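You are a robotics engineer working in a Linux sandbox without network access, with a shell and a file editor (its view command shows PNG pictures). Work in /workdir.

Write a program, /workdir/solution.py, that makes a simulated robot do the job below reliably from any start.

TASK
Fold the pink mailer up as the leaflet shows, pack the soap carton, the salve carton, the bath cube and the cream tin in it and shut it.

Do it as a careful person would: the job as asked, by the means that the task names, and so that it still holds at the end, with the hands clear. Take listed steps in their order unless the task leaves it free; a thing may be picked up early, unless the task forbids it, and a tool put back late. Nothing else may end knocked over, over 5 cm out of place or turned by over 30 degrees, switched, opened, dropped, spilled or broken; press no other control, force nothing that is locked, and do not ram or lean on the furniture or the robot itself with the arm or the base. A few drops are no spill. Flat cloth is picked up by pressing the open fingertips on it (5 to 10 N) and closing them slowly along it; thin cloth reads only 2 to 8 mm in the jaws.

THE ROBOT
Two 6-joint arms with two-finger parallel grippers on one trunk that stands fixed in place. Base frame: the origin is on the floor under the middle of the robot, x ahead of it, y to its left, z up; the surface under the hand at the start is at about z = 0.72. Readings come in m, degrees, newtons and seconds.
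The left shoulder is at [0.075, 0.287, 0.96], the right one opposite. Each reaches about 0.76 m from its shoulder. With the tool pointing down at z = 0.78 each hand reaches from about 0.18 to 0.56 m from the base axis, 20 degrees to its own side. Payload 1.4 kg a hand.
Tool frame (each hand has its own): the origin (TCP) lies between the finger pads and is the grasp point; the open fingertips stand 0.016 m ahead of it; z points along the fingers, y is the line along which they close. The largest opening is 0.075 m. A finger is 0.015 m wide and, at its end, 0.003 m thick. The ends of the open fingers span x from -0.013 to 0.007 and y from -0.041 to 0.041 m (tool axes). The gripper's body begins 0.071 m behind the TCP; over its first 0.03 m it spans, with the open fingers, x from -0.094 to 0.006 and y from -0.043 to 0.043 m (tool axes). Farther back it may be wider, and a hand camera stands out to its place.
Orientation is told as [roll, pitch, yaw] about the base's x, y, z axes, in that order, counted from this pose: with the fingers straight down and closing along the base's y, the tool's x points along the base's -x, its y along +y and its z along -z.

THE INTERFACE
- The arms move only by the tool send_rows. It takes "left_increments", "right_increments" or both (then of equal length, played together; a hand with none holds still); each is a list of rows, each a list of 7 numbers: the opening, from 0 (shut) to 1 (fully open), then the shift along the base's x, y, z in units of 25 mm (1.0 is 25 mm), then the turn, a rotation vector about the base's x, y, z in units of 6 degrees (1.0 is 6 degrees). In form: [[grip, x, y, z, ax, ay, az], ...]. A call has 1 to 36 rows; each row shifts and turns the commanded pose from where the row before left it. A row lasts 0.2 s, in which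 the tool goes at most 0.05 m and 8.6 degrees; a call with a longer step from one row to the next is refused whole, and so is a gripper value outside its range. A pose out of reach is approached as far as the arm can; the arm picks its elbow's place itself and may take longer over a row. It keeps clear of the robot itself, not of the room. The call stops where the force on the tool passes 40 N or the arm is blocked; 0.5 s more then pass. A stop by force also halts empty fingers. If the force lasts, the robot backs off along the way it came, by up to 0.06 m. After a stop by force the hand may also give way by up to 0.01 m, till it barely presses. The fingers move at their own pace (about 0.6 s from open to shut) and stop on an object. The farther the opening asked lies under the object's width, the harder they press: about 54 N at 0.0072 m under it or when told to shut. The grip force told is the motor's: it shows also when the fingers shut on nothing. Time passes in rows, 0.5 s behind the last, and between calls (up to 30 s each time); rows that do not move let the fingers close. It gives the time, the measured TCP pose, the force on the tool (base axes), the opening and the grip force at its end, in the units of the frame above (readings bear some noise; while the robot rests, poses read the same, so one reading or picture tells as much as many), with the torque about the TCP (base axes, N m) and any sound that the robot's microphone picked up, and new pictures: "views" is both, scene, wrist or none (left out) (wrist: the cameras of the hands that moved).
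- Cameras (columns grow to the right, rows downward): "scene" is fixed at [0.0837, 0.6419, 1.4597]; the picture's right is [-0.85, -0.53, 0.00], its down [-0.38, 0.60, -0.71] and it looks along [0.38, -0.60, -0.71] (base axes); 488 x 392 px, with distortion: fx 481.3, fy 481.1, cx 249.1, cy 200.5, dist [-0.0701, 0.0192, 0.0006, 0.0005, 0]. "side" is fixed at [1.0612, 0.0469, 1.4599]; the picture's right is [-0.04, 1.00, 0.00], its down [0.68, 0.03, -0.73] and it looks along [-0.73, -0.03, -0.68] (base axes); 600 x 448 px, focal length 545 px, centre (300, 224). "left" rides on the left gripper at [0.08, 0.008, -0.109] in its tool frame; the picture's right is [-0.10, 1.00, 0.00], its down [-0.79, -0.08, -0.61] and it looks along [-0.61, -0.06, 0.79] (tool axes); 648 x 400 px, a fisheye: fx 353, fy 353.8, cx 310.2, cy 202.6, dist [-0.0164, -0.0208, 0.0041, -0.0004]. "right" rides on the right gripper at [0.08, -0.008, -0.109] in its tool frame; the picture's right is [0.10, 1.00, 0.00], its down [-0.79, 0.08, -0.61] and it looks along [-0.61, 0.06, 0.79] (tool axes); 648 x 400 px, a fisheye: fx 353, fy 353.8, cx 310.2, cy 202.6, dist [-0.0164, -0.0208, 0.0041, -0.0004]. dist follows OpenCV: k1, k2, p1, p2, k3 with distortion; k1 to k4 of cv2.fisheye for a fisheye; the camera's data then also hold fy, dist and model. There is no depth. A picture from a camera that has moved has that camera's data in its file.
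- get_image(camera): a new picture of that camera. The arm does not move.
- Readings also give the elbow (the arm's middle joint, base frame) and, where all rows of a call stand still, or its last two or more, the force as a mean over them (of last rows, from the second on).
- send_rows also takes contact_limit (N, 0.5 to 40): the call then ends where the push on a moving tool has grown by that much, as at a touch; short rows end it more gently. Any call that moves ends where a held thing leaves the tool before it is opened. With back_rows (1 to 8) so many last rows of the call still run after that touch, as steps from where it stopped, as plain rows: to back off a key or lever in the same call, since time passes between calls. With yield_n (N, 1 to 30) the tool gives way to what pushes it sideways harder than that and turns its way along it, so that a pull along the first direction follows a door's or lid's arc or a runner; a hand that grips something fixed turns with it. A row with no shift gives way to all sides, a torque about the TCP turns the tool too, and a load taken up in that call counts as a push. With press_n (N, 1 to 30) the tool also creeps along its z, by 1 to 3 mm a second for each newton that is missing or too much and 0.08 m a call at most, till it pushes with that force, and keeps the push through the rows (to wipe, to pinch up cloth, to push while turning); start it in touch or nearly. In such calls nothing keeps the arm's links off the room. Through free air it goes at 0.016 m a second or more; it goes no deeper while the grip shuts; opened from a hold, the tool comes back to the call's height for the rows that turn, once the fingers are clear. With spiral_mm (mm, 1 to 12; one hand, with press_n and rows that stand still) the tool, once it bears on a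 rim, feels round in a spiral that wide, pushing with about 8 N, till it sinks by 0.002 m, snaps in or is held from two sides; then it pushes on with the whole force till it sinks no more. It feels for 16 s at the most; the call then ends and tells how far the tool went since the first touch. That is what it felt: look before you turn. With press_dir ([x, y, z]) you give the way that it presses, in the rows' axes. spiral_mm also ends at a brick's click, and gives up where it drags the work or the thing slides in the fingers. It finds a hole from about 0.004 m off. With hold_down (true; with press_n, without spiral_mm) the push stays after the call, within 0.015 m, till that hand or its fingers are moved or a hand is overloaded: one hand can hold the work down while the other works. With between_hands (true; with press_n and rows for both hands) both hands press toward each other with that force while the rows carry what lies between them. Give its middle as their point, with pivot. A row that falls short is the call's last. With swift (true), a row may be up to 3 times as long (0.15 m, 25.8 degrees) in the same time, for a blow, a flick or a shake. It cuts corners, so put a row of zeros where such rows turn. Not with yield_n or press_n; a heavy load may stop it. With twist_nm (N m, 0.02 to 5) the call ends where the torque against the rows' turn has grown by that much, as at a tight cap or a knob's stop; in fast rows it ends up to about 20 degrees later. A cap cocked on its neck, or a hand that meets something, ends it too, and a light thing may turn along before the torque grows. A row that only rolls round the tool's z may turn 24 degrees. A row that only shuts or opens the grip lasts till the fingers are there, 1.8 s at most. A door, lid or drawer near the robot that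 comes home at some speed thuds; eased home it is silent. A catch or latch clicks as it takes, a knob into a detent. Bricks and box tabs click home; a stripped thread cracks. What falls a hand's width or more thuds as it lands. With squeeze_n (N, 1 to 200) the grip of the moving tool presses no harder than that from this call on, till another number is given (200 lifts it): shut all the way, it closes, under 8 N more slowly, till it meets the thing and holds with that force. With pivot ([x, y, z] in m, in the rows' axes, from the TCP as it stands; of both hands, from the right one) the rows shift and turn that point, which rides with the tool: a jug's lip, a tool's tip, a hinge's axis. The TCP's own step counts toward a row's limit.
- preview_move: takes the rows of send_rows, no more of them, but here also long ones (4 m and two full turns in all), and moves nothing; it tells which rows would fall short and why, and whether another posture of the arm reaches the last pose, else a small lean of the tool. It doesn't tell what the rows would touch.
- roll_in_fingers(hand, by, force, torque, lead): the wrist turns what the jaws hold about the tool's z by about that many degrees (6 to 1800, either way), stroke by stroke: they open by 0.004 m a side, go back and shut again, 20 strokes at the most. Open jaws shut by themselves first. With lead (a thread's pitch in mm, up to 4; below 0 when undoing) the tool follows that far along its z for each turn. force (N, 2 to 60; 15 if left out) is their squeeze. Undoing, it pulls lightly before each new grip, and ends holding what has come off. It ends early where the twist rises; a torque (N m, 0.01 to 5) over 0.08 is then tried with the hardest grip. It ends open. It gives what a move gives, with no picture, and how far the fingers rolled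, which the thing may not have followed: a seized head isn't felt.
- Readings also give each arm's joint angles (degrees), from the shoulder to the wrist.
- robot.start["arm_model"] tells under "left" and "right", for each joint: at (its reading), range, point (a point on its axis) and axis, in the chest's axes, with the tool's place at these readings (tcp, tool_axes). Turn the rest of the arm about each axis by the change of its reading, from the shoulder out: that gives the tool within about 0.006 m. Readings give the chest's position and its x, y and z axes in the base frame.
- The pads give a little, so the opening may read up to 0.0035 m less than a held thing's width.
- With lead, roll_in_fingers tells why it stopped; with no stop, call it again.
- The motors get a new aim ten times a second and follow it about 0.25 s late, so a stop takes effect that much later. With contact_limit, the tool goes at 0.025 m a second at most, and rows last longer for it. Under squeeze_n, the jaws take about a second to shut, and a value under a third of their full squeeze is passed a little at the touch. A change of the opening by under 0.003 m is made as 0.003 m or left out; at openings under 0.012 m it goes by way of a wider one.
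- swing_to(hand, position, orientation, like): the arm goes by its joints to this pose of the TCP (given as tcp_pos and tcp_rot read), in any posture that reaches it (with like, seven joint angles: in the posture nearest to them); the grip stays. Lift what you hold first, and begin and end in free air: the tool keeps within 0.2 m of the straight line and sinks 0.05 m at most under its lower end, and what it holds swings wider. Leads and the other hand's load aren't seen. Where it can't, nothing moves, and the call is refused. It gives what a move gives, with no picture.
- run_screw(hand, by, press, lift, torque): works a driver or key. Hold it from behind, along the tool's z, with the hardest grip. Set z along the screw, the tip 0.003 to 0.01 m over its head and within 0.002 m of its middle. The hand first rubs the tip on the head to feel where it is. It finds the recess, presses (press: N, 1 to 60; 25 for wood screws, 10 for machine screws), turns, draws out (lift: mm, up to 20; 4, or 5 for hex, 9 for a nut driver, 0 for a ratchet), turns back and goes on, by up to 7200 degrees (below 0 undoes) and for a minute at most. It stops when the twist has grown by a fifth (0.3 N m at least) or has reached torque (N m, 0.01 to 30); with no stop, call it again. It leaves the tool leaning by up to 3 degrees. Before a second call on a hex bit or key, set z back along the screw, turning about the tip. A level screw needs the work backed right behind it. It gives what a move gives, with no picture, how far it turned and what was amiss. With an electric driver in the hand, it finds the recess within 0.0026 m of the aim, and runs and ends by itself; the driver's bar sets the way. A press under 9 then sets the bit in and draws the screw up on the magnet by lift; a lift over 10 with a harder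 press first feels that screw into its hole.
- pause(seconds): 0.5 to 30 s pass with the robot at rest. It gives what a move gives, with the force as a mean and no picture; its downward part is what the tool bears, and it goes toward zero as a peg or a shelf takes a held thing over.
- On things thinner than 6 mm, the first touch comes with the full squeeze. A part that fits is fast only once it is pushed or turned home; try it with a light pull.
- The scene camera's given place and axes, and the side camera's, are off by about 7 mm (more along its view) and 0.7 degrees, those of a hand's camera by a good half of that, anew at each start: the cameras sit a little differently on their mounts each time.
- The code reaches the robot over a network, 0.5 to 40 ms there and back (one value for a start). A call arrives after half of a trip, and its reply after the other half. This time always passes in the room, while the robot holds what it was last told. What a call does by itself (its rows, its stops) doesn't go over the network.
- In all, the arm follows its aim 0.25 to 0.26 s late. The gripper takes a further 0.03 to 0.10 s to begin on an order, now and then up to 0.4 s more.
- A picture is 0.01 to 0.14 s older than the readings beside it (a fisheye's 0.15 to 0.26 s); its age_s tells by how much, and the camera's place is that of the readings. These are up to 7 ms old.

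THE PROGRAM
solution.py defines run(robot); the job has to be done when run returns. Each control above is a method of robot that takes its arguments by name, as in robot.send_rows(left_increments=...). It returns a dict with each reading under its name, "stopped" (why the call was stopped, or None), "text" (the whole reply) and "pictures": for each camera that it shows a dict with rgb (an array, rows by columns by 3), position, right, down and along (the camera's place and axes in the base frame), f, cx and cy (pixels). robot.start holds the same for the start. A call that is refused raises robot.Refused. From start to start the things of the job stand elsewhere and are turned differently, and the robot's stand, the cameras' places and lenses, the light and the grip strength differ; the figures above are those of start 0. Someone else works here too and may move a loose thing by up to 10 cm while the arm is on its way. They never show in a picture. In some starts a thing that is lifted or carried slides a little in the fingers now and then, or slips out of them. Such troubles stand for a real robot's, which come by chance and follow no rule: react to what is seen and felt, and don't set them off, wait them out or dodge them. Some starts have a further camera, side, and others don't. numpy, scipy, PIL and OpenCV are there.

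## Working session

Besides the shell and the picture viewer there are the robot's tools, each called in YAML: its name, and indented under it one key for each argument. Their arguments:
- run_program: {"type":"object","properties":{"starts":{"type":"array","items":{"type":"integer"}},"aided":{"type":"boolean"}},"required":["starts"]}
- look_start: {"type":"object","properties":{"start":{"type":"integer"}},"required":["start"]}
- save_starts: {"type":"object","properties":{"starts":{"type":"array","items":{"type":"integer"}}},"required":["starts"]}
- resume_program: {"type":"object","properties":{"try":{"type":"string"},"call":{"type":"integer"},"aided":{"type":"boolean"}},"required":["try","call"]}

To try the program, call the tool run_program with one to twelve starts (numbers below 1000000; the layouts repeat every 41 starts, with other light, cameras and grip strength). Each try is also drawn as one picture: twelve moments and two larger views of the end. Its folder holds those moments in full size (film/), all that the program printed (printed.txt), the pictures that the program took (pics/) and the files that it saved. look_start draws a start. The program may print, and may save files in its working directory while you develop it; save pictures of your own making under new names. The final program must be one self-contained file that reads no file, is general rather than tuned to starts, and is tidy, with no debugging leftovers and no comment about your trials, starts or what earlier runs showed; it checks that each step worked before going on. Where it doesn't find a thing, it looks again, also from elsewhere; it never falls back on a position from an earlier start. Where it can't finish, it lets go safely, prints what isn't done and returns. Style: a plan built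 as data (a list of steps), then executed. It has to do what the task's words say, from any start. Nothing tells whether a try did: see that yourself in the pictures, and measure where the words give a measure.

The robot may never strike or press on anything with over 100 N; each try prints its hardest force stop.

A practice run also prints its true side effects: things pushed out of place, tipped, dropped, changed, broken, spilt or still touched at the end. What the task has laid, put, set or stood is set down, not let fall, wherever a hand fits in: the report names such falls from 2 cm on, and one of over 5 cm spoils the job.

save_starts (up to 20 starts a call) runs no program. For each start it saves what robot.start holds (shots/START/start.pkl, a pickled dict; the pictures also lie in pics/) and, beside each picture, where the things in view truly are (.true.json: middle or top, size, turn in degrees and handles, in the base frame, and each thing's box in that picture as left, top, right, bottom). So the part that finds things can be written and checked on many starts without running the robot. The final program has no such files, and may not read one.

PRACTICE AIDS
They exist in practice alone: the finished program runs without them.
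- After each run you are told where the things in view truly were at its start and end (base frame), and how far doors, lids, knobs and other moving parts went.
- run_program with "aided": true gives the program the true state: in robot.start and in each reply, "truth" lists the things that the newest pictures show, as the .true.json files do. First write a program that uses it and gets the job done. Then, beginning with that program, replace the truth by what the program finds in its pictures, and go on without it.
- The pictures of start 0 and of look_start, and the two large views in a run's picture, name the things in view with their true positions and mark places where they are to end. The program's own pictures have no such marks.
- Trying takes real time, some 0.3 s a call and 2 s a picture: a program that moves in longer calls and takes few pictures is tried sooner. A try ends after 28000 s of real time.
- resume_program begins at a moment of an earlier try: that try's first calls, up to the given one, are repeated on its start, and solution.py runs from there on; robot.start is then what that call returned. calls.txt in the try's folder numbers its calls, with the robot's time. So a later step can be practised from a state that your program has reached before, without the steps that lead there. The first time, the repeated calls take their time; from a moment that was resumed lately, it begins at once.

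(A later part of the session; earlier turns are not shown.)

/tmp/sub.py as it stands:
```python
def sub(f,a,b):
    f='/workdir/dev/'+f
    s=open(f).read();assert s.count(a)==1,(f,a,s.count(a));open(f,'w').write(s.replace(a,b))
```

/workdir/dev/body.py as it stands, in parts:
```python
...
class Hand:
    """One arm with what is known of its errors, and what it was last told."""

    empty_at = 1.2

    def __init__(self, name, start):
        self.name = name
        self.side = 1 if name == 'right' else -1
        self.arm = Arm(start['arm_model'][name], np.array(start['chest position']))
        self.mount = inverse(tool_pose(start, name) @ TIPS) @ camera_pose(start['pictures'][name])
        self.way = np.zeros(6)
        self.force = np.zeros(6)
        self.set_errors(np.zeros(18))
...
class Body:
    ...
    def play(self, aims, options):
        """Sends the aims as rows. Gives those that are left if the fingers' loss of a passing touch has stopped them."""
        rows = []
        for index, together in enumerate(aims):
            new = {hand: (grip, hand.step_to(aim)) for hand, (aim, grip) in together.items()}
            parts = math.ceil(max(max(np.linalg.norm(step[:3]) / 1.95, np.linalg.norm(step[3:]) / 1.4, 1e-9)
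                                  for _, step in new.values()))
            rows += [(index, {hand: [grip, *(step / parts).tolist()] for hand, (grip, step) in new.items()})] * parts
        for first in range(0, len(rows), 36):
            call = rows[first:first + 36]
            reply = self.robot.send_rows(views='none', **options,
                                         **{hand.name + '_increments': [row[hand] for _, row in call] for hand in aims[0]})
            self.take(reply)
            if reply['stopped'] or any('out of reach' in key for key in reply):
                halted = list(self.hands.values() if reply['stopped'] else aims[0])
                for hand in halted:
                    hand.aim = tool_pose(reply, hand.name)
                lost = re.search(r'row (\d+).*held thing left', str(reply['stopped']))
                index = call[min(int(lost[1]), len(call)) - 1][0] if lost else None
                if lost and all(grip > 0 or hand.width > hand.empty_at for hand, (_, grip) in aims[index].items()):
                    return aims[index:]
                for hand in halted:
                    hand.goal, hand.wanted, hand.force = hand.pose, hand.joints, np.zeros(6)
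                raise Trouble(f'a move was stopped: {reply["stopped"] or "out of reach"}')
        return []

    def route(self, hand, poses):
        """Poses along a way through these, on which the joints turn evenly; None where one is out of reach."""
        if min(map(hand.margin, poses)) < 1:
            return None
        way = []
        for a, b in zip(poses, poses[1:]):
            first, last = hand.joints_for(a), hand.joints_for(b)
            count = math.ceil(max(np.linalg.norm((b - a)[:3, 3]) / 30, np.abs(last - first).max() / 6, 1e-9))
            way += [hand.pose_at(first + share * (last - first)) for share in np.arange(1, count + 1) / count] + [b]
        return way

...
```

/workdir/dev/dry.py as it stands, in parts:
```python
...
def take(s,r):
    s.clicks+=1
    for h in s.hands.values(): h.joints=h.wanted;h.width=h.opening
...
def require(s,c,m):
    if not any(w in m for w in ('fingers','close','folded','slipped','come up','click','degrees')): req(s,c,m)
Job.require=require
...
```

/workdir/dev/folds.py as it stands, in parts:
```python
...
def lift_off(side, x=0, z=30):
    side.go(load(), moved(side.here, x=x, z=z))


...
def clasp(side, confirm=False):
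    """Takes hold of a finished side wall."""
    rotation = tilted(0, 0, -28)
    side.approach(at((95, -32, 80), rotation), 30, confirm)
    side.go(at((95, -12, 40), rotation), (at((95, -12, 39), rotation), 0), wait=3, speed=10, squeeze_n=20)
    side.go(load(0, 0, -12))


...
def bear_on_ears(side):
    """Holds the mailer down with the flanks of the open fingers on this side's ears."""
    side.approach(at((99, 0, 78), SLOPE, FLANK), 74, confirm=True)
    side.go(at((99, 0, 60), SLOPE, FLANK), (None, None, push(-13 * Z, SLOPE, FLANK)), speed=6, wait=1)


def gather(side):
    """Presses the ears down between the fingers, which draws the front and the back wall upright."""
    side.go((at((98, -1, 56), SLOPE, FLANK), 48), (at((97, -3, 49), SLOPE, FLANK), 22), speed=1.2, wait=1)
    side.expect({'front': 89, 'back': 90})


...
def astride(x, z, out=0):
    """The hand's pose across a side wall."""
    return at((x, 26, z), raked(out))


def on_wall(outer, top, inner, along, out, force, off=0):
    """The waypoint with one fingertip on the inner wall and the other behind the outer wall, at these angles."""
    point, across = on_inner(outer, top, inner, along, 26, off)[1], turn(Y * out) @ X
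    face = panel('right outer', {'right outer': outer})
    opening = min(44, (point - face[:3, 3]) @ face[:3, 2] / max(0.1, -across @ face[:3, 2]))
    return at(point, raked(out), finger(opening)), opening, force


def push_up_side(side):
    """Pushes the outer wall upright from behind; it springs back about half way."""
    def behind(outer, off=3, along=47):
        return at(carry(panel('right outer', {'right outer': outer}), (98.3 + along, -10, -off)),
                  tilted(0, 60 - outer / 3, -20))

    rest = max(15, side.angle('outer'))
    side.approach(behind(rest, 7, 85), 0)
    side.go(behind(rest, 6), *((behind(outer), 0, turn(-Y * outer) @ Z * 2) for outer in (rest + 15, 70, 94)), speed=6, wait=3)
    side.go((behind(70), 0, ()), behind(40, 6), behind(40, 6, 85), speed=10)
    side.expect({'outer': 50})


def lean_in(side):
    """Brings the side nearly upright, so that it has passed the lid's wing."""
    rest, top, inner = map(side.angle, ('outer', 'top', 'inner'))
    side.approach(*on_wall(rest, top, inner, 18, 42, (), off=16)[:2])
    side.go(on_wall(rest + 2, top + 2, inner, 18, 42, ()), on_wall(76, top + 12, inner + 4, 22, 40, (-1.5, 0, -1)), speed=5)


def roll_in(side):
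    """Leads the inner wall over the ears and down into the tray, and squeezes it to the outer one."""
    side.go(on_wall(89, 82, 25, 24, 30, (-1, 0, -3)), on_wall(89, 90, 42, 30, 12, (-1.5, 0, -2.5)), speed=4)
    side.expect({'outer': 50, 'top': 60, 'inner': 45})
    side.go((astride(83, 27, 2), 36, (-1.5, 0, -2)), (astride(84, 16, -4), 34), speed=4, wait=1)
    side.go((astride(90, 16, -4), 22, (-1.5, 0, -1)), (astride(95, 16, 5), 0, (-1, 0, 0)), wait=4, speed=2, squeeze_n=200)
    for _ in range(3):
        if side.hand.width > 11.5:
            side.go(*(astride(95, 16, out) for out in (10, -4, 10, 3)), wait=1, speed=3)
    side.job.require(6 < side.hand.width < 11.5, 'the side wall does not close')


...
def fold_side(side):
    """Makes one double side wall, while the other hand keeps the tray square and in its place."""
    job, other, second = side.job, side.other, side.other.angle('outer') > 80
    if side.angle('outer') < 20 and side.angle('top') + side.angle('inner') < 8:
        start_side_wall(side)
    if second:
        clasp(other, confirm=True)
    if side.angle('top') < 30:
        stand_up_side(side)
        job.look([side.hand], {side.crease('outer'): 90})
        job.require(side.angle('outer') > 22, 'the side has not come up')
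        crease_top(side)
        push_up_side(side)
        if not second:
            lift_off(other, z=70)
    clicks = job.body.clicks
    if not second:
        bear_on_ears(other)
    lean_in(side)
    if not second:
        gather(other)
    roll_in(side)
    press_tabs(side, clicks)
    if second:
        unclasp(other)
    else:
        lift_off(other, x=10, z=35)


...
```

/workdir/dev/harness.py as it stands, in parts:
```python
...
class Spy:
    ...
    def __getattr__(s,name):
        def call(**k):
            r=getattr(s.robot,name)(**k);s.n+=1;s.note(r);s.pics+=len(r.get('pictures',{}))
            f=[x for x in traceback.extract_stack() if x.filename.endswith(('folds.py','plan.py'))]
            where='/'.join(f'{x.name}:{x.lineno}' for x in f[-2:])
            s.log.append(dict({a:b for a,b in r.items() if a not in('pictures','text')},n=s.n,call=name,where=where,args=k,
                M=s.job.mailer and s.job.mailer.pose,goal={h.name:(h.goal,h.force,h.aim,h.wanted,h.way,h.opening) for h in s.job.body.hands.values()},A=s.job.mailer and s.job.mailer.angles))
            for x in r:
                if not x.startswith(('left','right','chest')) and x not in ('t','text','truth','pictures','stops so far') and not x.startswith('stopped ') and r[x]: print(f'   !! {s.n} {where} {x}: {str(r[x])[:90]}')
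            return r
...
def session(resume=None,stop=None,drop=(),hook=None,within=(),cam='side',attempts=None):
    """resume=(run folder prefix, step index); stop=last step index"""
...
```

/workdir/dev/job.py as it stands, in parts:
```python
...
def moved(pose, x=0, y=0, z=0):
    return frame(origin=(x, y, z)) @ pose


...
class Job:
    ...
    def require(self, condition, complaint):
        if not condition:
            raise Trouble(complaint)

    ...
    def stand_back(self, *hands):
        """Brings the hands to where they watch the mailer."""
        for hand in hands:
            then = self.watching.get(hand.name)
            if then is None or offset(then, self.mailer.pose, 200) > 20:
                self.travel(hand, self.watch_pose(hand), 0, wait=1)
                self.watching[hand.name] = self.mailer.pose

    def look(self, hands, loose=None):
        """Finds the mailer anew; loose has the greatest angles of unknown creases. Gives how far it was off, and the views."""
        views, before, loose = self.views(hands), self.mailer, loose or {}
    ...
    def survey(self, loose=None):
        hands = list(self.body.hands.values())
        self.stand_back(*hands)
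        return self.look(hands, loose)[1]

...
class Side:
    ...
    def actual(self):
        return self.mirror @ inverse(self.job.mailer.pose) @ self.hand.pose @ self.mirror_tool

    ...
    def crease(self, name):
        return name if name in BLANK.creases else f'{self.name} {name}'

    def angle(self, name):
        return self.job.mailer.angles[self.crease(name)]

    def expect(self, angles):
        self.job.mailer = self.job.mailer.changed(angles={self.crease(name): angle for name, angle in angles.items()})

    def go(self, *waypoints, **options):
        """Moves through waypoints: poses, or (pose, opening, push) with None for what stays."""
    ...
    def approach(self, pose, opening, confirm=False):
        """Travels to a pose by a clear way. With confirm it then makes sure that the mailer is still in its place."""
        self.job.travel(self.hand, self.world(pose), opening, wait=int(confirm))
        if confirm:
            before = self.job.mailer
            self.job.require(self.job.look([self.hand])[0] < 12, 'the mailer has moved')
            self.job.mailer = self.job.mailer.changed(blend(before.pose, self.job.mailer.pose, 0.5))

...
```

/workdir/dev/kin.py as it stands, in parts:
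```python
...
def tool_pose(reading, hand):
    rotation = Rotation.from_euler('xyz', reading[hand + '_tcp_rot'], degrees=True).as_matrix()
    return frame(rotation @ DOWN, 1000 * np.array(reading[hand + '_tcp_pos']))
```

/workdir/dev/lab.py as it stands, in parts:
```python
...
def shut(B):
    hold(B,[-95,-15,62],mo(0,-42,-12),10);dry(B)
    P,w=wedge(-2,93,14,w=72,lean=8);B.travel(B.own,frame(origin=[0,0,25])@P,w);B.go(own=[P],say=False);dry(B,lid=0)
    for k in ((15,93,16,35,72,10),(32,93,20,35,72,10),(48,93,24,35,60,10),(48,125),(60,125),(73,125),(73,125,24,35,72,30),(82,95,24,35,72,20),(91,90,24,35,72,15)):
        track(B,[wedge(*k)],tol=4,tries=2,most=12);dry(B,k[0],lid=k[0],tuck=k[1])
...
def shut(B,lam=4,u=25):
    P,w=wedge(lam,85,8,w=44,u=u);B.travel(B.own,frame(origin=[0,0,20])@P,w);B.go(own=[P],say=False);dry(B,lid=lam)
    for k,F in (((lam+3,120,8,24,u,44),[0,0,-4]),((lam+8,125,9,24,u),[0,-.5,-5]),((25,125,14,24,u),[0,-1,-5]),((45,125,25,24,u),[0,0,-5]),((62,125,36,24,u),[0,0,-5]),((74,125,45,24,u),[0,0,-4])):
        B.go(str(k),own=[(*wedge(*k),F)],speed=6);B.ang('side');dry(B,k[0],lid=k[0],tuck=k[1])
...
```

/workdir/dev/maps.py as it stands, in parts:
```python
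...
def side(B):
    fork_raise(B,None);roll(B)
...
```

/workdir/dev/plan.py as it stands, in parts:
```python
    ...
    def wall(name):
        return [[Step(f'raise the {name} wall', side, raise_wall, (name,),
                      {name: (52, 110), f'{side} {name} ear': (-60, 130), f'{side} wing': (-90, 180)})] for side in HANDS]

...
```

```bash
cd /workdir/dev; python3 - <<'E'
import sys;sys.path.insert(0,'/tmp')
from sub import sub
sub('body.py',"    empty_at = 1.2\n","    empty_at, aim_is_sure = 1.2, True\n")
sub('body.py','''            call = rows[first:first + 36]
''','''            call, before = rows[first:first + 36], self.reply
''')
sub('body.py','''                    hand.aim = tool_pose(reply, hand.name)
''','''                    hand.aim, hand.aim_is_sure = tool_pose(reply if hand in aims[0] else before, hand.name), False
''')
sub('body.py','''    def route(self, hand, poses):''','''    def renew_aim(self, hand):
        """Rows count from the robot's own aim, which a stop leaves a little uncertain; a swing on the spot sets it anew."""
        angles = Rotation.from_matrix(hand.aim[:3, :3] @ DOWN).as_euler('xyz', degrees=True)
        with contextlib.suppress(self.robot.Refused):
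            self.take(self.robot.swing_to(hand=hand.name, position=(hand.aim[:3, 3] / 1000).tolist(),
                                          orientation=angles.tolist(), like=list(self.reply[hand.name + '_joint angles'])))
            hand.aim_is_sure = True

    def route(self, hand, poses):''')
sub('job.py','''                self.watching[hand.name] = self.mailer.pose
''','''                self.watching[hand.name] = self.mailer.pose
            if not hand.aim_is_sure:
                self.body.renew_aim(hand)
''')
sub('folds.py','''    """Leads the inner wall over the ears and down into the tray, and squeezes it to the outer one."""
    side.go(on_wall(89, 82, 25, 24, 30, (-1, 0, -3)), on_wall(89, 90, 42, 30, 12, (-1.5, 0, -2.5)), speed=4)
    side.expect({'outer': 50, 'top': 60, 'inner': 45})
    side.go((astride(83''','''    """Leads the inner wall over the ears and down between the front and the back wall."""
    side.go(on_wall(89, 82, 25, 24, 30, (-1, 0, -3)), on_wall(89, 90, 42, 30, 12, (-1.5, 0, -2.5)), speed=4)
    side.job.require(side.actual[2, 3] < 52, 'the inner wall does not go down')
    side.expect({'top': 60, 'inner': 35})


def squeeze(side):
    """Slides down on both faces of the double wall and squeezes it shut."""
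    side.go((astride(83''')
sub('folds.py','''    lean_in(side)
    if not second:
        gather(other)
    roll_in(side)
    press_tabs''','''    lean_in(side)
    roll_in(side)
    if not second:
        gather(other)
    squeeze(side)
    press_tabs''')
sub('folds.py','''    if second:
        clasp(other, confirm=True)
    if side.angle('top') < 30:
''','''    if side.angle('top') > 30:
        job.survey({side.crease('outer'): 90, side.crease('inner'): 110})
    if second:
        clasp(other, confirm=True)
    if side.angle('top') < 30:
''')
sub('folds.py','''        push_up_side(side)
        if not second:
            lift_off(other, z=70)
    clicks = job.body.clicks
    if not second:
        bear_on_ears(other)
    lean_in(side)
    roll_in(side)
''','''        push_up_side(side)
        if not second:
            lift_off(other, z=70)
    elif side.angle('outer') < 44:
        push_up_side(side)
    clicks = job.body.clicks
    if not second:
        bear_on_ears(other)
    if side.angle('outer') > 75:
        side.approach(moved(astride(88, 80), y=-25), 36)
    else:
        lean_in(side)
        roll_in(side)
''')
sub('dry.py',"('fingers','close',","('fingers','go down','close',")
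E
(timeout 400 python3 dry.py 3 & timeout 400 python3 dry.py 13; wait)
cat > /workdir/solution.py <<'E'
import sys; sys.path.insert(0,'/workdir/dev')
from harness import *
run=session(attempts=2,within=dict(roll_in=6,gather=7,squeeze=6,shut_lid=12),cam='side scene')
E
```

```text
13 [ 468.   18. -120.] 400.0 [ 410.  -66. -115.]r [ 420.  102. -111.]l [430. -16. -91.]l 0 Asa Acr D 1 D Aso 2 D 3 4 5 6 7 8 9 10 11 12 | t 907 n 306 p 191 cpu 37
3 [449. 122. -95.] 300.0 [382.  74. -64.]l [ 372.   85. -118.]l [424. -20. -92.]l 0 D Aso 1 D 2 Asa Acr D 3 4 5 6 7 8 9 10 11 12 | t 897 n 305 p 191 cpu 41
```

run_program:
  starts: [3,13,24,5,9,12]
  aided: true

```text
start 3: the program ran to its end; ended at 776 s after 440 calls; force stops 0; side effects: none; picture: runs/118_start3/film.png
truly, at the start (base frame, m): pink mailer middle [0.449, 0.122, 0.721], turned -95.0 degrees; soap carton middle [0.391, 0.396, 0.73], turned -108.0 degrees; pink mailer inside top [0.453, 0.121, 0.723], turned -95.0 degrees; salve carton middle [0.347, -0.232, 0.73], turned -91.0 degrees; bath cube middle [0.456, 0.406, 0.731], turned -93.0 degrees; cream tin middle [0.476, -0.248, 0.729], turned -112.0 degrees; pink mailer right front ear middle [0.356, 0.011, 0.721], turned to -0.0 degrees (shut 90.0, open 0.0); pink mailer right inner wall middle [0.431, -0.069, 0.721], turned to 0.0 degrees (shut 90.0, open 0.0); pink mailer right wall top middle [0.434, -0.037, 0.721], turned to 0.0 degrees (shut 90.0, open 0.0); pink mailer right outer wall middle [0.437, -0.005, 0.721], turned to -0.0 degrees (shut 90.0, open 0.0); pink mailer right back ear middle [0.519, -0.004, 0.721], turned to 0.0 degrees (shut 90.0, open 0.0); pink mailer front wall middle [0.367, 0.13, 0.721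], turned to 0.0 degrees (shut 90.0, open 0.0); pink mailer back wall middle [0.532, 0.114, 0.721], turned to -0.0 degrees (shut 90.0, open 0.0); pink mailer right lid wing middle [0.603, -0.002, 0.721], turned to 0.0 degrees (shut 90.0, open 0.0); pink mailer left front ear middle [0.379, 0.248, 0.721], turned to -0.0 degrees (shut 90.0, open 0.0); pink mailer lid middle [0.613, 0.106, 0.721], turned to -0.0 degrees (shut 90.0, open 0.0)
truly, at the end (base frame, m): pink mailer middle [0.427, -0.012, 0.721], turned -86.0 degrees; soap carton middle [0.352, 0.424, 0.73], turned -107.0 degrees; pink mailer inside top [0.431, -0.012, 0.723], turned -86.0 degrees; salve carton middle [0.336, -0.292, 0.73], turned -91.0 degrees; bath cube middle [0.456, 0.406, 0.731], turned -93.0 degrees; cream tin middle [0.541, -0.308, 0.729], turned -111.0 degrees; pink mailer left lid wing middle [0.517, 0.102, 0.824], turned to 0.1 degrees (shut 90.0, open 0.0); pink mailer right lid wing middle [0.531, -0.114, 0.824], turned to 0.0 degrees (shut 90.0, open 0.0); pink mailer right wall top middle [0.436, -0.147, 0.769], turned to 56.1 degrees (shut 90.0, open 0.0); pink mailer right inner wall middle [0.434, -0.119, 0.78], turned to 58.0 degrees (shut 90.0, open 0.0); pink mailer left back ear middle [0.466, 0.096, 0.755], turned to 61.8 degrees (shut 90.0, open 0.0); pink mailer left inner wall middle [0.415, 0.178, 0.729], turned to 13.6 degrees (shut 90.0, open 0.0); pink mailer right back ear middle [0.476, -0.107, 0.756], turned to 82.3 degrees (shut 90.0, open 0.0); pink mailer right outer wall middle [0.435, -0.129, 0.744], turned to 49.3 degrees (shut 90.0, open 0.0); pink mailer left wall top middle [0.417, 0.147, 0.722], turned to -0.4 degrees (shut 90.0, open 0.0); pink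 mailer right front ear middle [0.398, -0.113, 0.752], turned to 80.6 degrees (shut 90.0, open 0.0)
truly, parts that move: pink mailer right front ear turns from 90 (shut) to 0 (open) degrees: -0 at the start, -1.2 to 156.7 on the way, 80.6 at the end; pink mailer right inner wall turns from 90 (shut) to 0 (open) degrees: 0 at the start, 0 to 115.9 on the way, 58 at the end; pink mailer right wall top turns from 90 (shut) to 0 (open) degrees: 0 at the start, -0.4 to 104.5 on the way, 56.1 at the end; pink mailer right outer wall turns from 90 (shut) to 0 (open) degrees: -0 at the start, -0.1 to 94.1 on the way, 49.3 at the end; pink mailer right back ear turns from 90 (shut) to 0 (open) degrees: 0 at the start, -1.2 to 154 on the way, 82.3 at the end; pink mailer front wall turns from 90 (shut) to 0 (open) degrees: 0 at the start, 0 to 138.8 on the way, 81.5 at the end; pink mailer back wall turns from 90 (shut) to 0 (open) degrees: -0 at the start, -0 to 137.8 on the way, 67.1 at the end; pink mailer right lid wing turns from 90 (shut) to 0 (open) degrees: 0 at the start, 0 to 0 on the way, 0 at the end
fold the right side wall: the side wall does not close
fold the right side wall: the inner wall does not go down
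STOPPED could not fold the right side wall
end [6] call 440 t 776 real 1313 cpu 65 pics 208

start 13: the program ran to its end; ended at 813 s after 473 calls; force stops 0; side effects: none; picture: runs/118_start13/film.png
truly, at the start (base frame, m): pink mailer middle [0.468, 0.018, 0.721], turned -120.0 degrees; soap carton middle [0.482, 0.367, 0.73], turned -86.0 degrees; pink mailer inside top [0.471, 0.016, 0.723], turned -120.0 degrees; salve carton middle [0.476, -0.241, 0.73], turned -54.0 degrees; bath cube middle [0.547, 0.392, 0.731], turned -83.0 degrees; cream tin middle [0.554, -0.264, 0.729], turned -85.0 degrees; pink mailer right front ear middle [0.337, -0.043, 0.721], turned to -0.0 degrees (shut 90.0, open 0.0); pink mailer right inner wall middle [0.371, -0.147, 0.721], turned to 0.0 degrees (shut 90.0, open 0.0); pink mailer right wall top middle [0.387, -0.12, 0.721], turned to 0.0 degrees (shut 90.0, open 0.0); pink mailer right outer wall middle [0.403, -0.092, 0.721], turned to -0.0 degrees (shut 90.0, open 0.0); pink mailer front wall middle [0.397, 0.06, 0.721], turned to 0.0 degrees (shut 90.0, open 0.0); pink mailer right back ear middle [0.478, -0.125, 0.721], turned to 0.0 degrees (shut 90.0, open 0.0); pink mailer back wall middle [0.54, -0.024, 0.721], turned to -0.0 degrees (shut 90.0, open 0.0); pink mailer left front ear middle [0.458, 0.162, 0.721], turned to -0.0 degrees (shut 90.0, open 0.0); pink mailer right lid wing middle [0.555, -0.159, 0.721], turned to 0.0 degrees (shut 90.0, open 0.0); pink mailer left outer wall middle [0.533, 0.128, 0.721], turned to -0.0 degrees (shut 90.0, open 0.0)
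truly, at the end (base frame, m): pink mailer middle [0.456, 0.0, 0.721], turned -90.0 degrees; soap carton middle [0.459, 0.431, 0.73], turned -86.0 degrees; pink mailer inside top [0.46, 0.0, 0.723], turned -90.0 degrees; salve carton middle [0.534, -0.419, 0.73], turned -54.0 degrees; bath cube middle [0.547, 0.392, 0.731], turned -83.0 degrees; cream tin middle [0.596, -0.26, 0.729], turned -86.0 degrees; pink mailer left lid wing middle [0.534, 0.108, 0.83], turned to 0.0 degrees (shut 90.0, open 0.0); pink mailer right wall top middle [0.457, -0.135, 0.77], turned to 47.8 degrees (shut 90.0, open 0.0); pink mailer right inner wall middle [0.457, -0.107, 0.782], turned to 63.0 degrees (shut 90.0, open 0.0); pink mailer left inner wall middle [0.456, 0.19, 0.729], turned to 13.7 degrees (shut 90.0, open 0.0); pink mailer right lid wing middle [0.535, -0.108, 0.83], turned to 0.0 degrees (shut 90.0, open 0.0); pink mailer left back ear middle [0.494, 0.102, 0.753], turned to 72.3 degrees (shut 90.0, open 0.0); pink mailer left front ear middle [0.416, 0.098, 0.755], turned to 82.5 degrees (shut 90.0, open 0.0); pink mailer left wall top middle [0.456, 0.16, 0.722], turned to -0.3 degrees (shut 90.0, open 0.0); pink mailer right front ear middle [0.417, -0.099, 0.755], turned to 81.8 degrees (shut 90.0, open 0.0); pink mailer right outer wall middle [0.457, -0.117, 0.744], turned to 50.6 degrees (shut 90.0, open 0.0)
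truly, parts that move: pink mailer right front ear turns from 90 (shut) to 0 (open) degrees: -0 at the start, -35.3 to 160.9 on the way, 81.8 at the end; pink mailer right inner wall turns from 90 (shut) to 0 (open) degrees: 0 at the start, 0 to 113.8 on the way, 63 at the end; pink mailer right wall top turns from 90 (shut) to 0 (open) degrees: 0 at the start, -0.4 to 96.7 on the way, 47.8 at the end; pink mailer right outer wall turns from 90 (shut) to 0 (open) degrees: -0 at the start, -0.1 to 96.3 on the way, 50.6 at the end; pink mailer front wall turns from 90 (shut) to 0 (open) degrees: 0 at the start, 0 to 139.5 on the way, 72.7 at the end; pink mailer right back ear turns from 90 (shut) to 0 (open) degrees: 0 at the start, -1.2 to 157.1 on the way, 80.3 at the end; pink mailer back wall turns from 90 (shut) to 0 (open) degrees: -0 at the start, -0 to 137 on the way, 77.6 at the end; pink mailer left front ear turns from 90 (shut) to 0 (open) degrees: -0 at the start, -1.2 to 159.9 on the way, 82.5 at the end
fold the right side wall: the inner wall does not go down
fold the right side wall: the side wall does not close
STOPPED could not fold the right side wall
end [6] call 473 t 813 real 1381 cpu 63 pics 227

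start 24: the program ran to its end; ended at 780 s after 411 calls; force stops 0; side effects: none; picture: runs/118_start24/film.png
truly, at the start (base frame, m): pink mailer middle [0.267, 0.03, 0.721], turned -66.0 degrees; soap carton middle [0.255, 0.352, 0.73], turned -65.0 degrees; pink mailer inside top [0.27, 0.032, 0.723], turned -66.0 degrees; salve carton middle [0.257, -0.205, 0.73], turned -112.0 degrees; bath cube middle [0.343, 0.391, 0.731], turned -112.0 degrees; cream tin middle [0.37, -0.261, 0.729], turned -101.0 degrees; pink mailer left lid wing middle [0.372, 0.196, 0.721], turned to 0.0 degrees (shut 90.0, open 0.0); pink mailer left back ear middle [0.292, 0.172, 0.721], turned to 0.0 degrees (shut 90.0, open 0.0); pink mailer lid middle [0.416, 0.098, 0.721], turned to -0.0 degrees (shut 90.0, open 0.0); pink mailer left outer wall middle [0.214, 0.146, 0.721], turned to -0.0 degrees (shut 90.0, open 0.0); pink mailer back wall middle [0.342, 0.064, 0.721], turned to -0.0 degrees (shut 90.0, open 0.0); pink mailer left wall top middle [0.201, 0.176, 0.721], turned to 0.0 degrees (shut 90.0, open 0.0); pink mailer left inner wall middle [0.188, 0.204, 0.721], turned to 0.0 degrees (shut 90.0, open 0.0); pink mailer right front ear middle [0.241, -0.112, 0.721], turned to -0.0 degrees (shut 90.0, open 0.0); pink mailer right outer wall middle [0.319, -0.086, 0.721], turned to -0.0 degrees (shut 90.0, open 0.0); pink mailer tuck flap middle [0.487, 0.13, 0.721], turned to -0.0 degrees (shut 90.0, open 0.0)
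truly, at the end (base frame, m): pink mailer middle [0.431, -0.003, 0.721], turned -85.0 degrees; soap carton middle [0.254, 0.353, 0.73], turned -66.0 degrees; pink mailer inside top [0.435, -0.002, 0.723], turned -85.0 degrees; salve carton middle [0.254, -0.277, 0.73], turned -110.0 degrees; bath cube middle [0.343, 0.391, 0.731], turned -112.0 degrees; cream tin middle [0.341, -0.308, 0.729], turned -102.0 degrees; pink mailer left lid wing middle [0.514, 0.112, 0.826], turned to 0.1 degrees (shut 90.0, open 0.0); pink mailer right inner wall middle [0.44, -0.11, 0.791], turned to 30.4 degrees (shut 90.0, open 0.0); pink mailer right wall top middle [0.441, -0.134, 0.771], turned to 60.4 degrees (shut 90.0, open 0.0); pink mailer right lid wing middle [0.531, -0.103, 0.826], turned to 0.0 degrees (shut 90.0, open 0.0); pink mailer right front ear middle [0.399, -0.104, 0.755], turned to 82.3 degrees (shut 90.0, open 0.0); pink mailer right outer wall middle [0.44, -0.118, 0.745], turned to 53.1 degrees (shut 90.0, open 0.0); pink mailer left inner wall middle [0.416, 0.188, 0.728], turned to 14.2 degrees (shut 90.0, open 0.0); pink mailer left back ear middle [0.465, 0.1, 0.755], turned to 78.7 degrees (shut 90.0, open 0.0); pink mailer right back ear middle [0.48, -0.098, 0.755], turned to 79.5 degrees (shut 90.0, open 0.0); pink mailer left wall top middle [0.419, 0.157, 0.722], turned to -0.6 degrees (shut 90.0, open 0.0)
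truly, parts that move: pink mailer left lid wing turns from 90 (shut) to 0 (open) degrees: 0 at the start, 0 to 0.1 on the way, 0.1 at the end; pink mailer left back ear turns from 90 (shut) to 0 (open) degrees: 0 at the start, -29.7 to 154 on the way, 78.7 at the end; pink mailer lid turns from 90 (shut) to 0 (open) degrees: -0 at the start, -0.2 to 0.1 on the way, -0.2 at the end; pink mailer left outer wall turns from 90 (shut) to 0 (open) degrees: -0 at the start, -0.1 to 0.8 on the way, 0.2 at the end; pink mailer back wall turns from 90 (shut) to 0 (open) degrees: -0 at the start, -0 to 137.6 on the way, 70.2 at the end; pink mailer left wall top turns from 90 (shut) to 0 (open) degrees: 0 at the start, -0.6 to 0.3 on the way, -0.6 at the end; pink mailer left inner wall turns from 90 (shut) to 0 (open) degrees: 0 at the start, -0.1 to 37.7 on the way, 14.2 at the end; pink mailer right front ear turns from 90 (shut) to 0 (open) degrees: -0 at the start, -34.3 to 160 on the way, 82.3 at the end
raise the back wall: the left hand cannot reach [257. 405.  20.]
fold the right side wall: the inner wall does not go down
fold the right side wall: the inner wall does not go down
STOPPED could not fold the right side wall
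end [6] call 411 t 780 real 1267 cpu 62 pics 177

start 5: the program ran to its end; ended at 816 s after 439 calls; force stops 0; side effects: none; picture: runs/118_start5/film.png
truly, at the start (base frame, m): pink mailer middle [0.445, 0.012, 0.721], turned -55.0 degrees; soap carton middle [0.414, 0.303, 0.73], turned -86.0 degrees; pink mailer inside top [0.448, 0.014, 0.723], turned -55.0 degrees; salve carton middle [0.397, -0.268, 0.73], turned -78.0 degrees; bath cube middle [0.497, 0.337, 0.731], turned -71.0 degrees; cream tin middle [0.521, -0.277, 0.729], turned -77.0 degrees; pink mailer left wall top middle [0.352, 0.142, 0.721], turned to 0.0 degrees (shut 90.0, open 0.0); pink mailer left inner wall middle [0.334, 0.168, 0.721], turned to 0.0 degrees (shut 90.0, open 0.0); pink mailer left outer wall middle [0.371, 0.116, 0.721], turned to -0.0 degrees (shut 90.0, open 0.0); pink mailer front wall middle [0.377, -0.036, 0.721], turned to 0.0 degrees (shut 90.0, open 0.0); pink mailer left back ear middle [0.443, 0.156, 0.721], turned to 0.0 degrees (shut 90.0, open 0.0); pink mailer left front ear middle [0.31, 0.061, 0.721], turned to -0.0 degrees (shut 90.0, open 0.0); pink mailer right front ear middle [0.447, -0.132, 0.721], turned to -0.0 degrees (shut 90.0, open 0.0); pink mailer left lid wing middle [0.517, 0.195, 0.721], turned to 0.0 degrees (shut 90.0, open 0.0); pink mailer back wall middle [0.513, 0.06, 0.721], turned to -0.0 degrees (shut 90.0, open 0.0); pink mailer right outer wall middle [0.519, -0.092, 0.721], turned to -0.0 degrees (shut 90.0, open 0.0)
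truly, at the end (base frame, m): pink mailer middle [0.413, -0.054, 0.722], turned -96.0 degrees; soap carton middle [0.409, 0.371, 0.73], turned -57.0 degrees; pink mailer inside top [0.417, -0.055, 0.723], turned -96.0 degrees; salve carton middle [0.413, -0.406, 0.73], turned -78.0 degrees; bath cube middle [0.497, 0.337, 0.731], turned -71.0 degrees; cream tin middle [0.574, -0.268, 0.729], turned -77.0 degrees; pink mailer right lid wing middle [0.457, -0.167, 0.833], turned to 0.0 degrees (shut 90.0, open 0.0); pink mailer left lid wing middle [0.478, 0.048, 0.833], turned to 0.1 degrees (shut 90.0, open 0.0); pink mailer right wall top middle [0.403, -0.149, 0.779], turned to 91.4 degrees (shut 90.0, open 0.0); pink mailer left inner wall middle [0.431, 0.134, 0.734], turned to 14.3 degrees (shut 90.0, open 0.0); pink mailer right outer wall middle [0.403, -0.152, 0.751], turned to 89.5 degrees (shut 90.0, open 0.0); pink mailer right inner wall middle [0.404, -0.145, 0.751], turned to 87.8 degrees (shut 90.0, open 0.0); pink mailer tuck flap middle [0.468, -0.06, 0.91], turned to -0.0 degrees (shut 90.0, open 0.0); pink mailer left wall top middle [0.428, 0.105, 0.722], turned to 9.5 degrees (shut 90.0, open 0.0); pink mailer left back ear middle [0.456, 0.048, 0.749], turned to 63.0 degrees (shut 90.0, open 0.0); pink mailer lid middle [0.467, -0.06, 0.832], turned to -0.1 degrees (shut 90.0, open 0.0)
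truly, parts that move: pink mailer left wall top turns from 90 (shut) to 0 (open) degrees: 0 at the start, -0.4 to 9.5 on the way, 9.5 at the end; pink mailer left inner wall turns from 90 (shut) to 0 (open) degrees: 0 at the start, 0 to 37.3 on the way, 14.3 at the end; pink mailer left outer wall turns from 90 (shut) to 0 (open) degrees: -0 at the start, -0.1 to 4.5 on the way, 0 at the end; pink mailer front wall turns from 90 (shut) to 0 (open) degrees: 0 at the start, 0 to 139.2 on the way, 89.6 at the end; pink mailer left back ear turns from 90 (shut) to 0 (open) degrees: 0 at the start, -28.6 to 156.8 on the way, 63 at the end; pink mailer left front ear turns from 90 (shut) to 0 (open) degrees: -0 at the start, -1.2 to 158.2 on the way, 63.7 at the end; pink mailer right front ear turns from 90 (shut) to 0 (open) degrees: -0 at the start, -34.6 to 161.1 on the way, 89.5 at the end; pink mailer left lid wing turns from 90 (shut) to 0 (open) degrees: 0 at the start, 0 to 0.1 on the way, 0.1 at the end
fold the left side wall: the side has not come up
fold the left side wall: the side has not come up
STOPPED could not fold the left side wall
end [7] call 439 t 815 real 1394 cpu 65 pics 198

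start 9: the program ran to its end; ended at 846 s after 472 calls; force stops 0; side effects: none; picture: runs/118_start9/film.png
truly, at the start (base frame, m): pink mailer middle [0.476, 0.05, 0.721], turned -71.0 degrees; soap carton middle [0.402, 0.414, 0.73], turned -78.0 degrees; pink mailer inside top [0.48, 0.052, 0.723], turned -71.0 degrees; salve carton middle [0.422, -0.249, 0.73], turned -111.0 degrees; bath cube middle [0.515, 0.401, 0.731], turned -109.0 degrees; cream tin middle [0.53, -0.235, 0.729], turned -97.0 degrees; pink mailer left front ear middle [0.36, 0.135, 0.721], turned to -0.0 degrees (shut 90.0, open 0.0); pink mailer left inner wall middle [0.412, 0.231, 0.721], turned to 0.0 degrees (shut 90.0, open 0.0); pink mailer left wall top middle [0.423, 0.201, 0.721], turned to 0.0 degrees (shut 90.0, open 0.0); pink mailer left outer wall middle [0.434, 0.17, 0.721], turned to -0.0 degrees (shut 90.0, open 0.0); pink mailer right front ear middle [0.439, -0.089, 0.721], turned to -0.0 degrees (shut 90.0, open 0.0); pink mailer front wall middle [0.398, 0.023, 0.721], turned to 0.0 degrees (shut 90.0, open 0.0); pink mailer left back ear middle [0.514, 0.189, 0.721], turned to 0.0 degrees (shut 90.0, open 0.0); pink mailer right outer wall middle [0.519, -0.07, 0.721], turned to -0.0 degrees (shut 90.0, open 0.0); pink mailer right wall top middle [0.529, -0.101, 0.721], turned to 0.0 degrees (shut 90.0, open 0.0); pink mailer right inner wall middle [0.54, -0.131, 0.721], turned to 0.0 degrees (shut 90.0, open 0.0)
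truly, at the end (base frame, m): pink mailer middle [0.417, -0.039, 0.722], turned -93.0 degrees; soap carton middle [0.402, 0.414, 0.73], turned -78.0 degrees; pink mailer inside top [0.421, -0.039, 0.723], turned -93.0 degrees; salve carton middle [0.538, -0.347, 0.73], turned -110.0 degrees; bath cube middle [0.515, 0.401, 0.731], turned -109.0 degrees; cream tin middle [0.582, -0.232, 0.729], turned -96.0 degrees; pink mailer right lid wing middle [0.466, -0.15, 0.833], turned to 0.0 degrees (shut 90.0, open 0.0); pink mailer left lid wing middle [0.479, 0.066, 0.833], turned to 0.1 degrees (shut 90.0, open 0.0); pink mailer right wall top middle [0.411, -0.134, 0.78], turned to 88.3 degrees (shut 90.0, open 0.0); pink mailer left inner wall middle [0.428, 0.15, 0.734], turned to 14.8 degrees (shut 90.0, open 0.0); pink mailer right back ear middle [0.442, -0.136, 0.749], turned to 89.5 degrees (shut 90.0, open 0.0); pink mailer right outer wall middle [0.411, -0.137, 0.751], turned to 89.5 degrees (shut 90.0, open 0.0); pink mailer right inner wall middle [0.412, -0.13, 0.751], turned to 91.0 degrees (shut 90.0, open 0.0); pink mailer tuck flap middle [0.473, -0.042, 0.91], turned to -0.0 degrees (shut 90.0, open 0.0); pink mailer left wall top middle [0.427, 0.12, 0.722], turned to 9.6 degrees (shut 90.0, open 0.0); pink mailer left back ear middle [0.457, 0.064, 0.749], turned to 62.8 degrees (shut 90.0, open 0.0)
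truly, parts that move: pink mailer left front ear turns from 90 (shut) to 0 (open) degrees: -0 at the start, -1.2 to 158.2 on the way, 63.5 at the end; pink mailer left inner wall turns from 90 (shut) to 0 (open) degrees: 0 at the start, 0 to 38 on the way, 14.8 at the end; pink mailer left wall top turns from 90 (shut) to 0 (open) degrees: 0 at the start, -0.4 to 9.6 on the way, 9.6 at the end; pink mailer left outer wall turns from 90 (shut) to 0 (open) degrees: -0 at the start, -0.2 to 4.5 on the way, 0 at the end; pink mailer right front ear turns from 90 (shut) to 0 (open) degrees: -0 at the start, -35.1 to 159.3 on the way, 89.5 at the end; pink mailer front wall turns from 90 (shut) to 0 (open) degrees: 0 at the start, 0 to 139.8 on the way, 89.5 at the end; pink mailer left back ear turns from 90 (shut) to 0 (open) degrees: 0 at the start, -29.1 to 156.5 on the way, 62.8 at the end; pink mailer right outer wall turns from 90 (shut) to 0 (open) degrees: -0 at the start, -0.1 to 94.1 on the way, 89.5 at the end
raise the front wall: the front ear is not in the fingers
fold the left side wall: the side has not come up
fold the left side wall: the side has not come up
STOPPED could not fold the left side wall
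end [7] call 472 t 845 real 1476 cpu 65 pics 215

start 12: the program ran to its end; ended at 853 s after 509 calls; force stops 0; side effects: none; picture: runs/118_start12/film.png
truly, at the start (base frame, m): pink mailer middle [0.452, -0.045, 0.721], turned -134.0 degrees; soap carton middle [0.397, 0.222, 0.73], turned -66.0 degrees; pink mailer inside top [0.455, -0.048, 0.723], turned -134.0 degrees; salve carton middle [0.431, -0.346, 0.73], turned -79.0 degrees; bath cube middle [0.496, 0.255, 0.731], turned -84.0 degrees; cream tin middle [0.515, -0.387, 0.729], turned -104.0 degrees; pink mailer front wall middle [0.392, 0.012, 0.721], turned to 0.0 degrees (shut 90.0, open 0.0); pink mailer right inner wall middle [0.319, -0.184, 0.721], turned to 0.0 degrees (shut 90.0, open 0.0); pink mailer right wall top middle [0.341, -0.161, 0.721], turned to 0.0 degrees (shut 90.0, open 0.0); pink mailer right outer wall middle [0.363, -0.137, 0.721], turned to -0.0 degrees (shut 90.0, open 0.0); pink mailer right back ear middle [0.429, -0.187, 0.721], turned to 0.0 degrees (shut 90.0, open 0.0); pink mailer left front ear middle [0.475, 0.097, 0.721], turned to -0.0 degrees (shut 90.0, open 0.0); pink mailer right front ear middle [0.311, -0.074, 0.721], turned to -0.0 degrees (shut 90.0, open 0.0); pink mailer right lid wing middle [0.496, -0.238, 0.721], turned to 0.0 degrees (shut 90.0, open 0.0); pink mailer left outer wall middle [0.54, 0.047, 0.721], turned to -0.0 degrees (shut 90.0, open 0.0); pink mailer back wall middle [0.512, -0.103, 0.721], turned to -0.0 degrees (shut 90.0, open 0.0)
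truly, at the end (base frame, m): pink mailer middle [0.441, -0.026, 0.721], turned -93.0 degrees; soap carton middle [0.49, 0.407, 0.73], turned -66.0 degrees; pink mailer inside top [0.445, -0.026, 0.723], turned -93.0 degrees; salve carton middle [0.446, -0.481, 0.73], turned -79.0 degrees; bath cube middle [0.578, 0.278, 0.731], turned -35.0 degrees; cream tin middle [0.515, -0.387, 0.729], turned -104.0 degrees; pink mailer right lid wing middle [0.512, -0.138, 0.83], turned to 0.0 degrees (shut 90.0, open 0.0); pink mailer right wall top middle [0.435, -0.157, 0.772], turned to 49.0 degrees (shut 90.0, open 0.0); pink mailer left lid wing middle [0.522, 0.079, 0.83], turned to 0.0 degrees (shut 90.0, open 0.0); pink mailer right inner wall middle [0.436, -0.128, 0.781], turned to 65.1 degrees (shut 90.0, open 0.0); pink mailer right outer wall middle [0.435, -0.141, 0.745], turned to 54.7 degrees (shut 90.0, open 0.0); pink mailer left inner wall middle [0.45, 0.165, 0.729], turned to 13.5 degrees (shut 90.0, open 0.0); pink mailer right front ear middle [0.4, -0.121, 0.753], turned to 84.2 degrees (shut 90.0, open 0.0); pink mailer right back ear middle [0.473, -0.126, 0.753], turned to 81.2 degrees (shut 90.0, open 0.0); pink mailer left wall top middle [0.448, 0.134, 0.722], turned to -0.4 degrees (shut 90.0, open 0.0); pink mailer left back ear middle [0.483, 0.074, 0.753], turned to 73.3 degrees (shut 90.0, open 0.0)
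truly, parts that move: pink mailer front wall turns from 90 (shut) to 0 (open) degrees: 0 at the start, 0 to 136 on the way, 81.4 at the end; pink mailer right inner wall turns from 90 (shut) to 0 (open) degrees: 0 at the start, -0.1 to 122.9 on the way, 65.1 at the end; pink mailer right wall top turns from 90 (shut) to 0 (open) degrees: 0 at the start, -0.4 to 94.8 on the way, 49 at the end; pink mailer right outer wall turns from 90 (shut) to 0 (open) degrees: -0 at the start, -0 to 96.1 on the way, 54.7 at the end; pink mailer right back ear turns from 90 (shut) to 0 (open) degrees: 0 at the start, -29.3 to 158.3 on the way, 81.2 at the end; pink mailer left front ear turns from 90 (shut) to 0 (open) degrees: -0 at the start, -32.1 to 158.9 on the way, 63.3 at the end; pink mailer right front ear turns from 90 (shut) to 0 (open) degrees: -0 at the start, -1.3 to 164.1 on the way, 84.2 at the end; pink mailer right lid wing turns from 90 (shut) to 0 (open) degrees: 0 at the start, 0 to 0 on the way, 0 at the end
raise the front wall: the left hand cannot reach [524. 268.  20.]
fold the right side wall: the side wall does not close
fold the right side wall: the tabs do not click
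STOPPED could not fold the right side wall
end [6] call 509 t 853 real 1418 cpu 64 pics 235
```

```bash
cd /workdir; ls; ls dev; wc -l dev/*.py; ls runs | tail -30
```

```text
dev
dry.sh
pics
runs
shots
solution.py
start0
__pycache__
an.py
body.py
build.py
cal.pkl
cal0.py
cal1.py
calib.py
cam.py
dry.py
fit0.py
folds.py
geo.py
harness.py
job.py
kin.py
lab.py
ls.py
maps.py
model.py
mont.py
off.py
old
parts.py
plan.py
rig.py
sight.py
things.py
vt.py
    34 dev/an.py
   286 dev/body.py
    17 dev/build.py
    38 dev/cal0.py
    24 dev/cal1.py
    42 dev/calib.py
    31 dev/cam.py
    57 dev/dry.py
    68 dev/fit0.py
   412 dev/folds.py
   113 dev/geo.py
   157 dev/harness.py
   358 dev/job.py
    67 dev/kin.py
   396 dev/lab.py
    11 dev/ls.py
    52 dev/maps.py
   107 dev/model.py
    16 dev/mont.py
    68 dev/off.py
    17 dev/parts.py
   361 dev/plan.py
   108 dev/rig.py
   257 dev/sight.py
   140 dev/things.py
    23 dev/vt.py
  3260 total
106_start3
107_start3
108_start3
109_start3
110_start3
111_start3
112_start3
113_start3
114_start3
115_start3
116_start12
116_start13
116_start18
116_start2
116_start24
116_start3
116_start5
116_start9
117_start12
117_start13
117_start24
117_start3
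117_start5
117_start9
118_start12
118_start13
118_start24
118_start3
118_start5
118_start9
```

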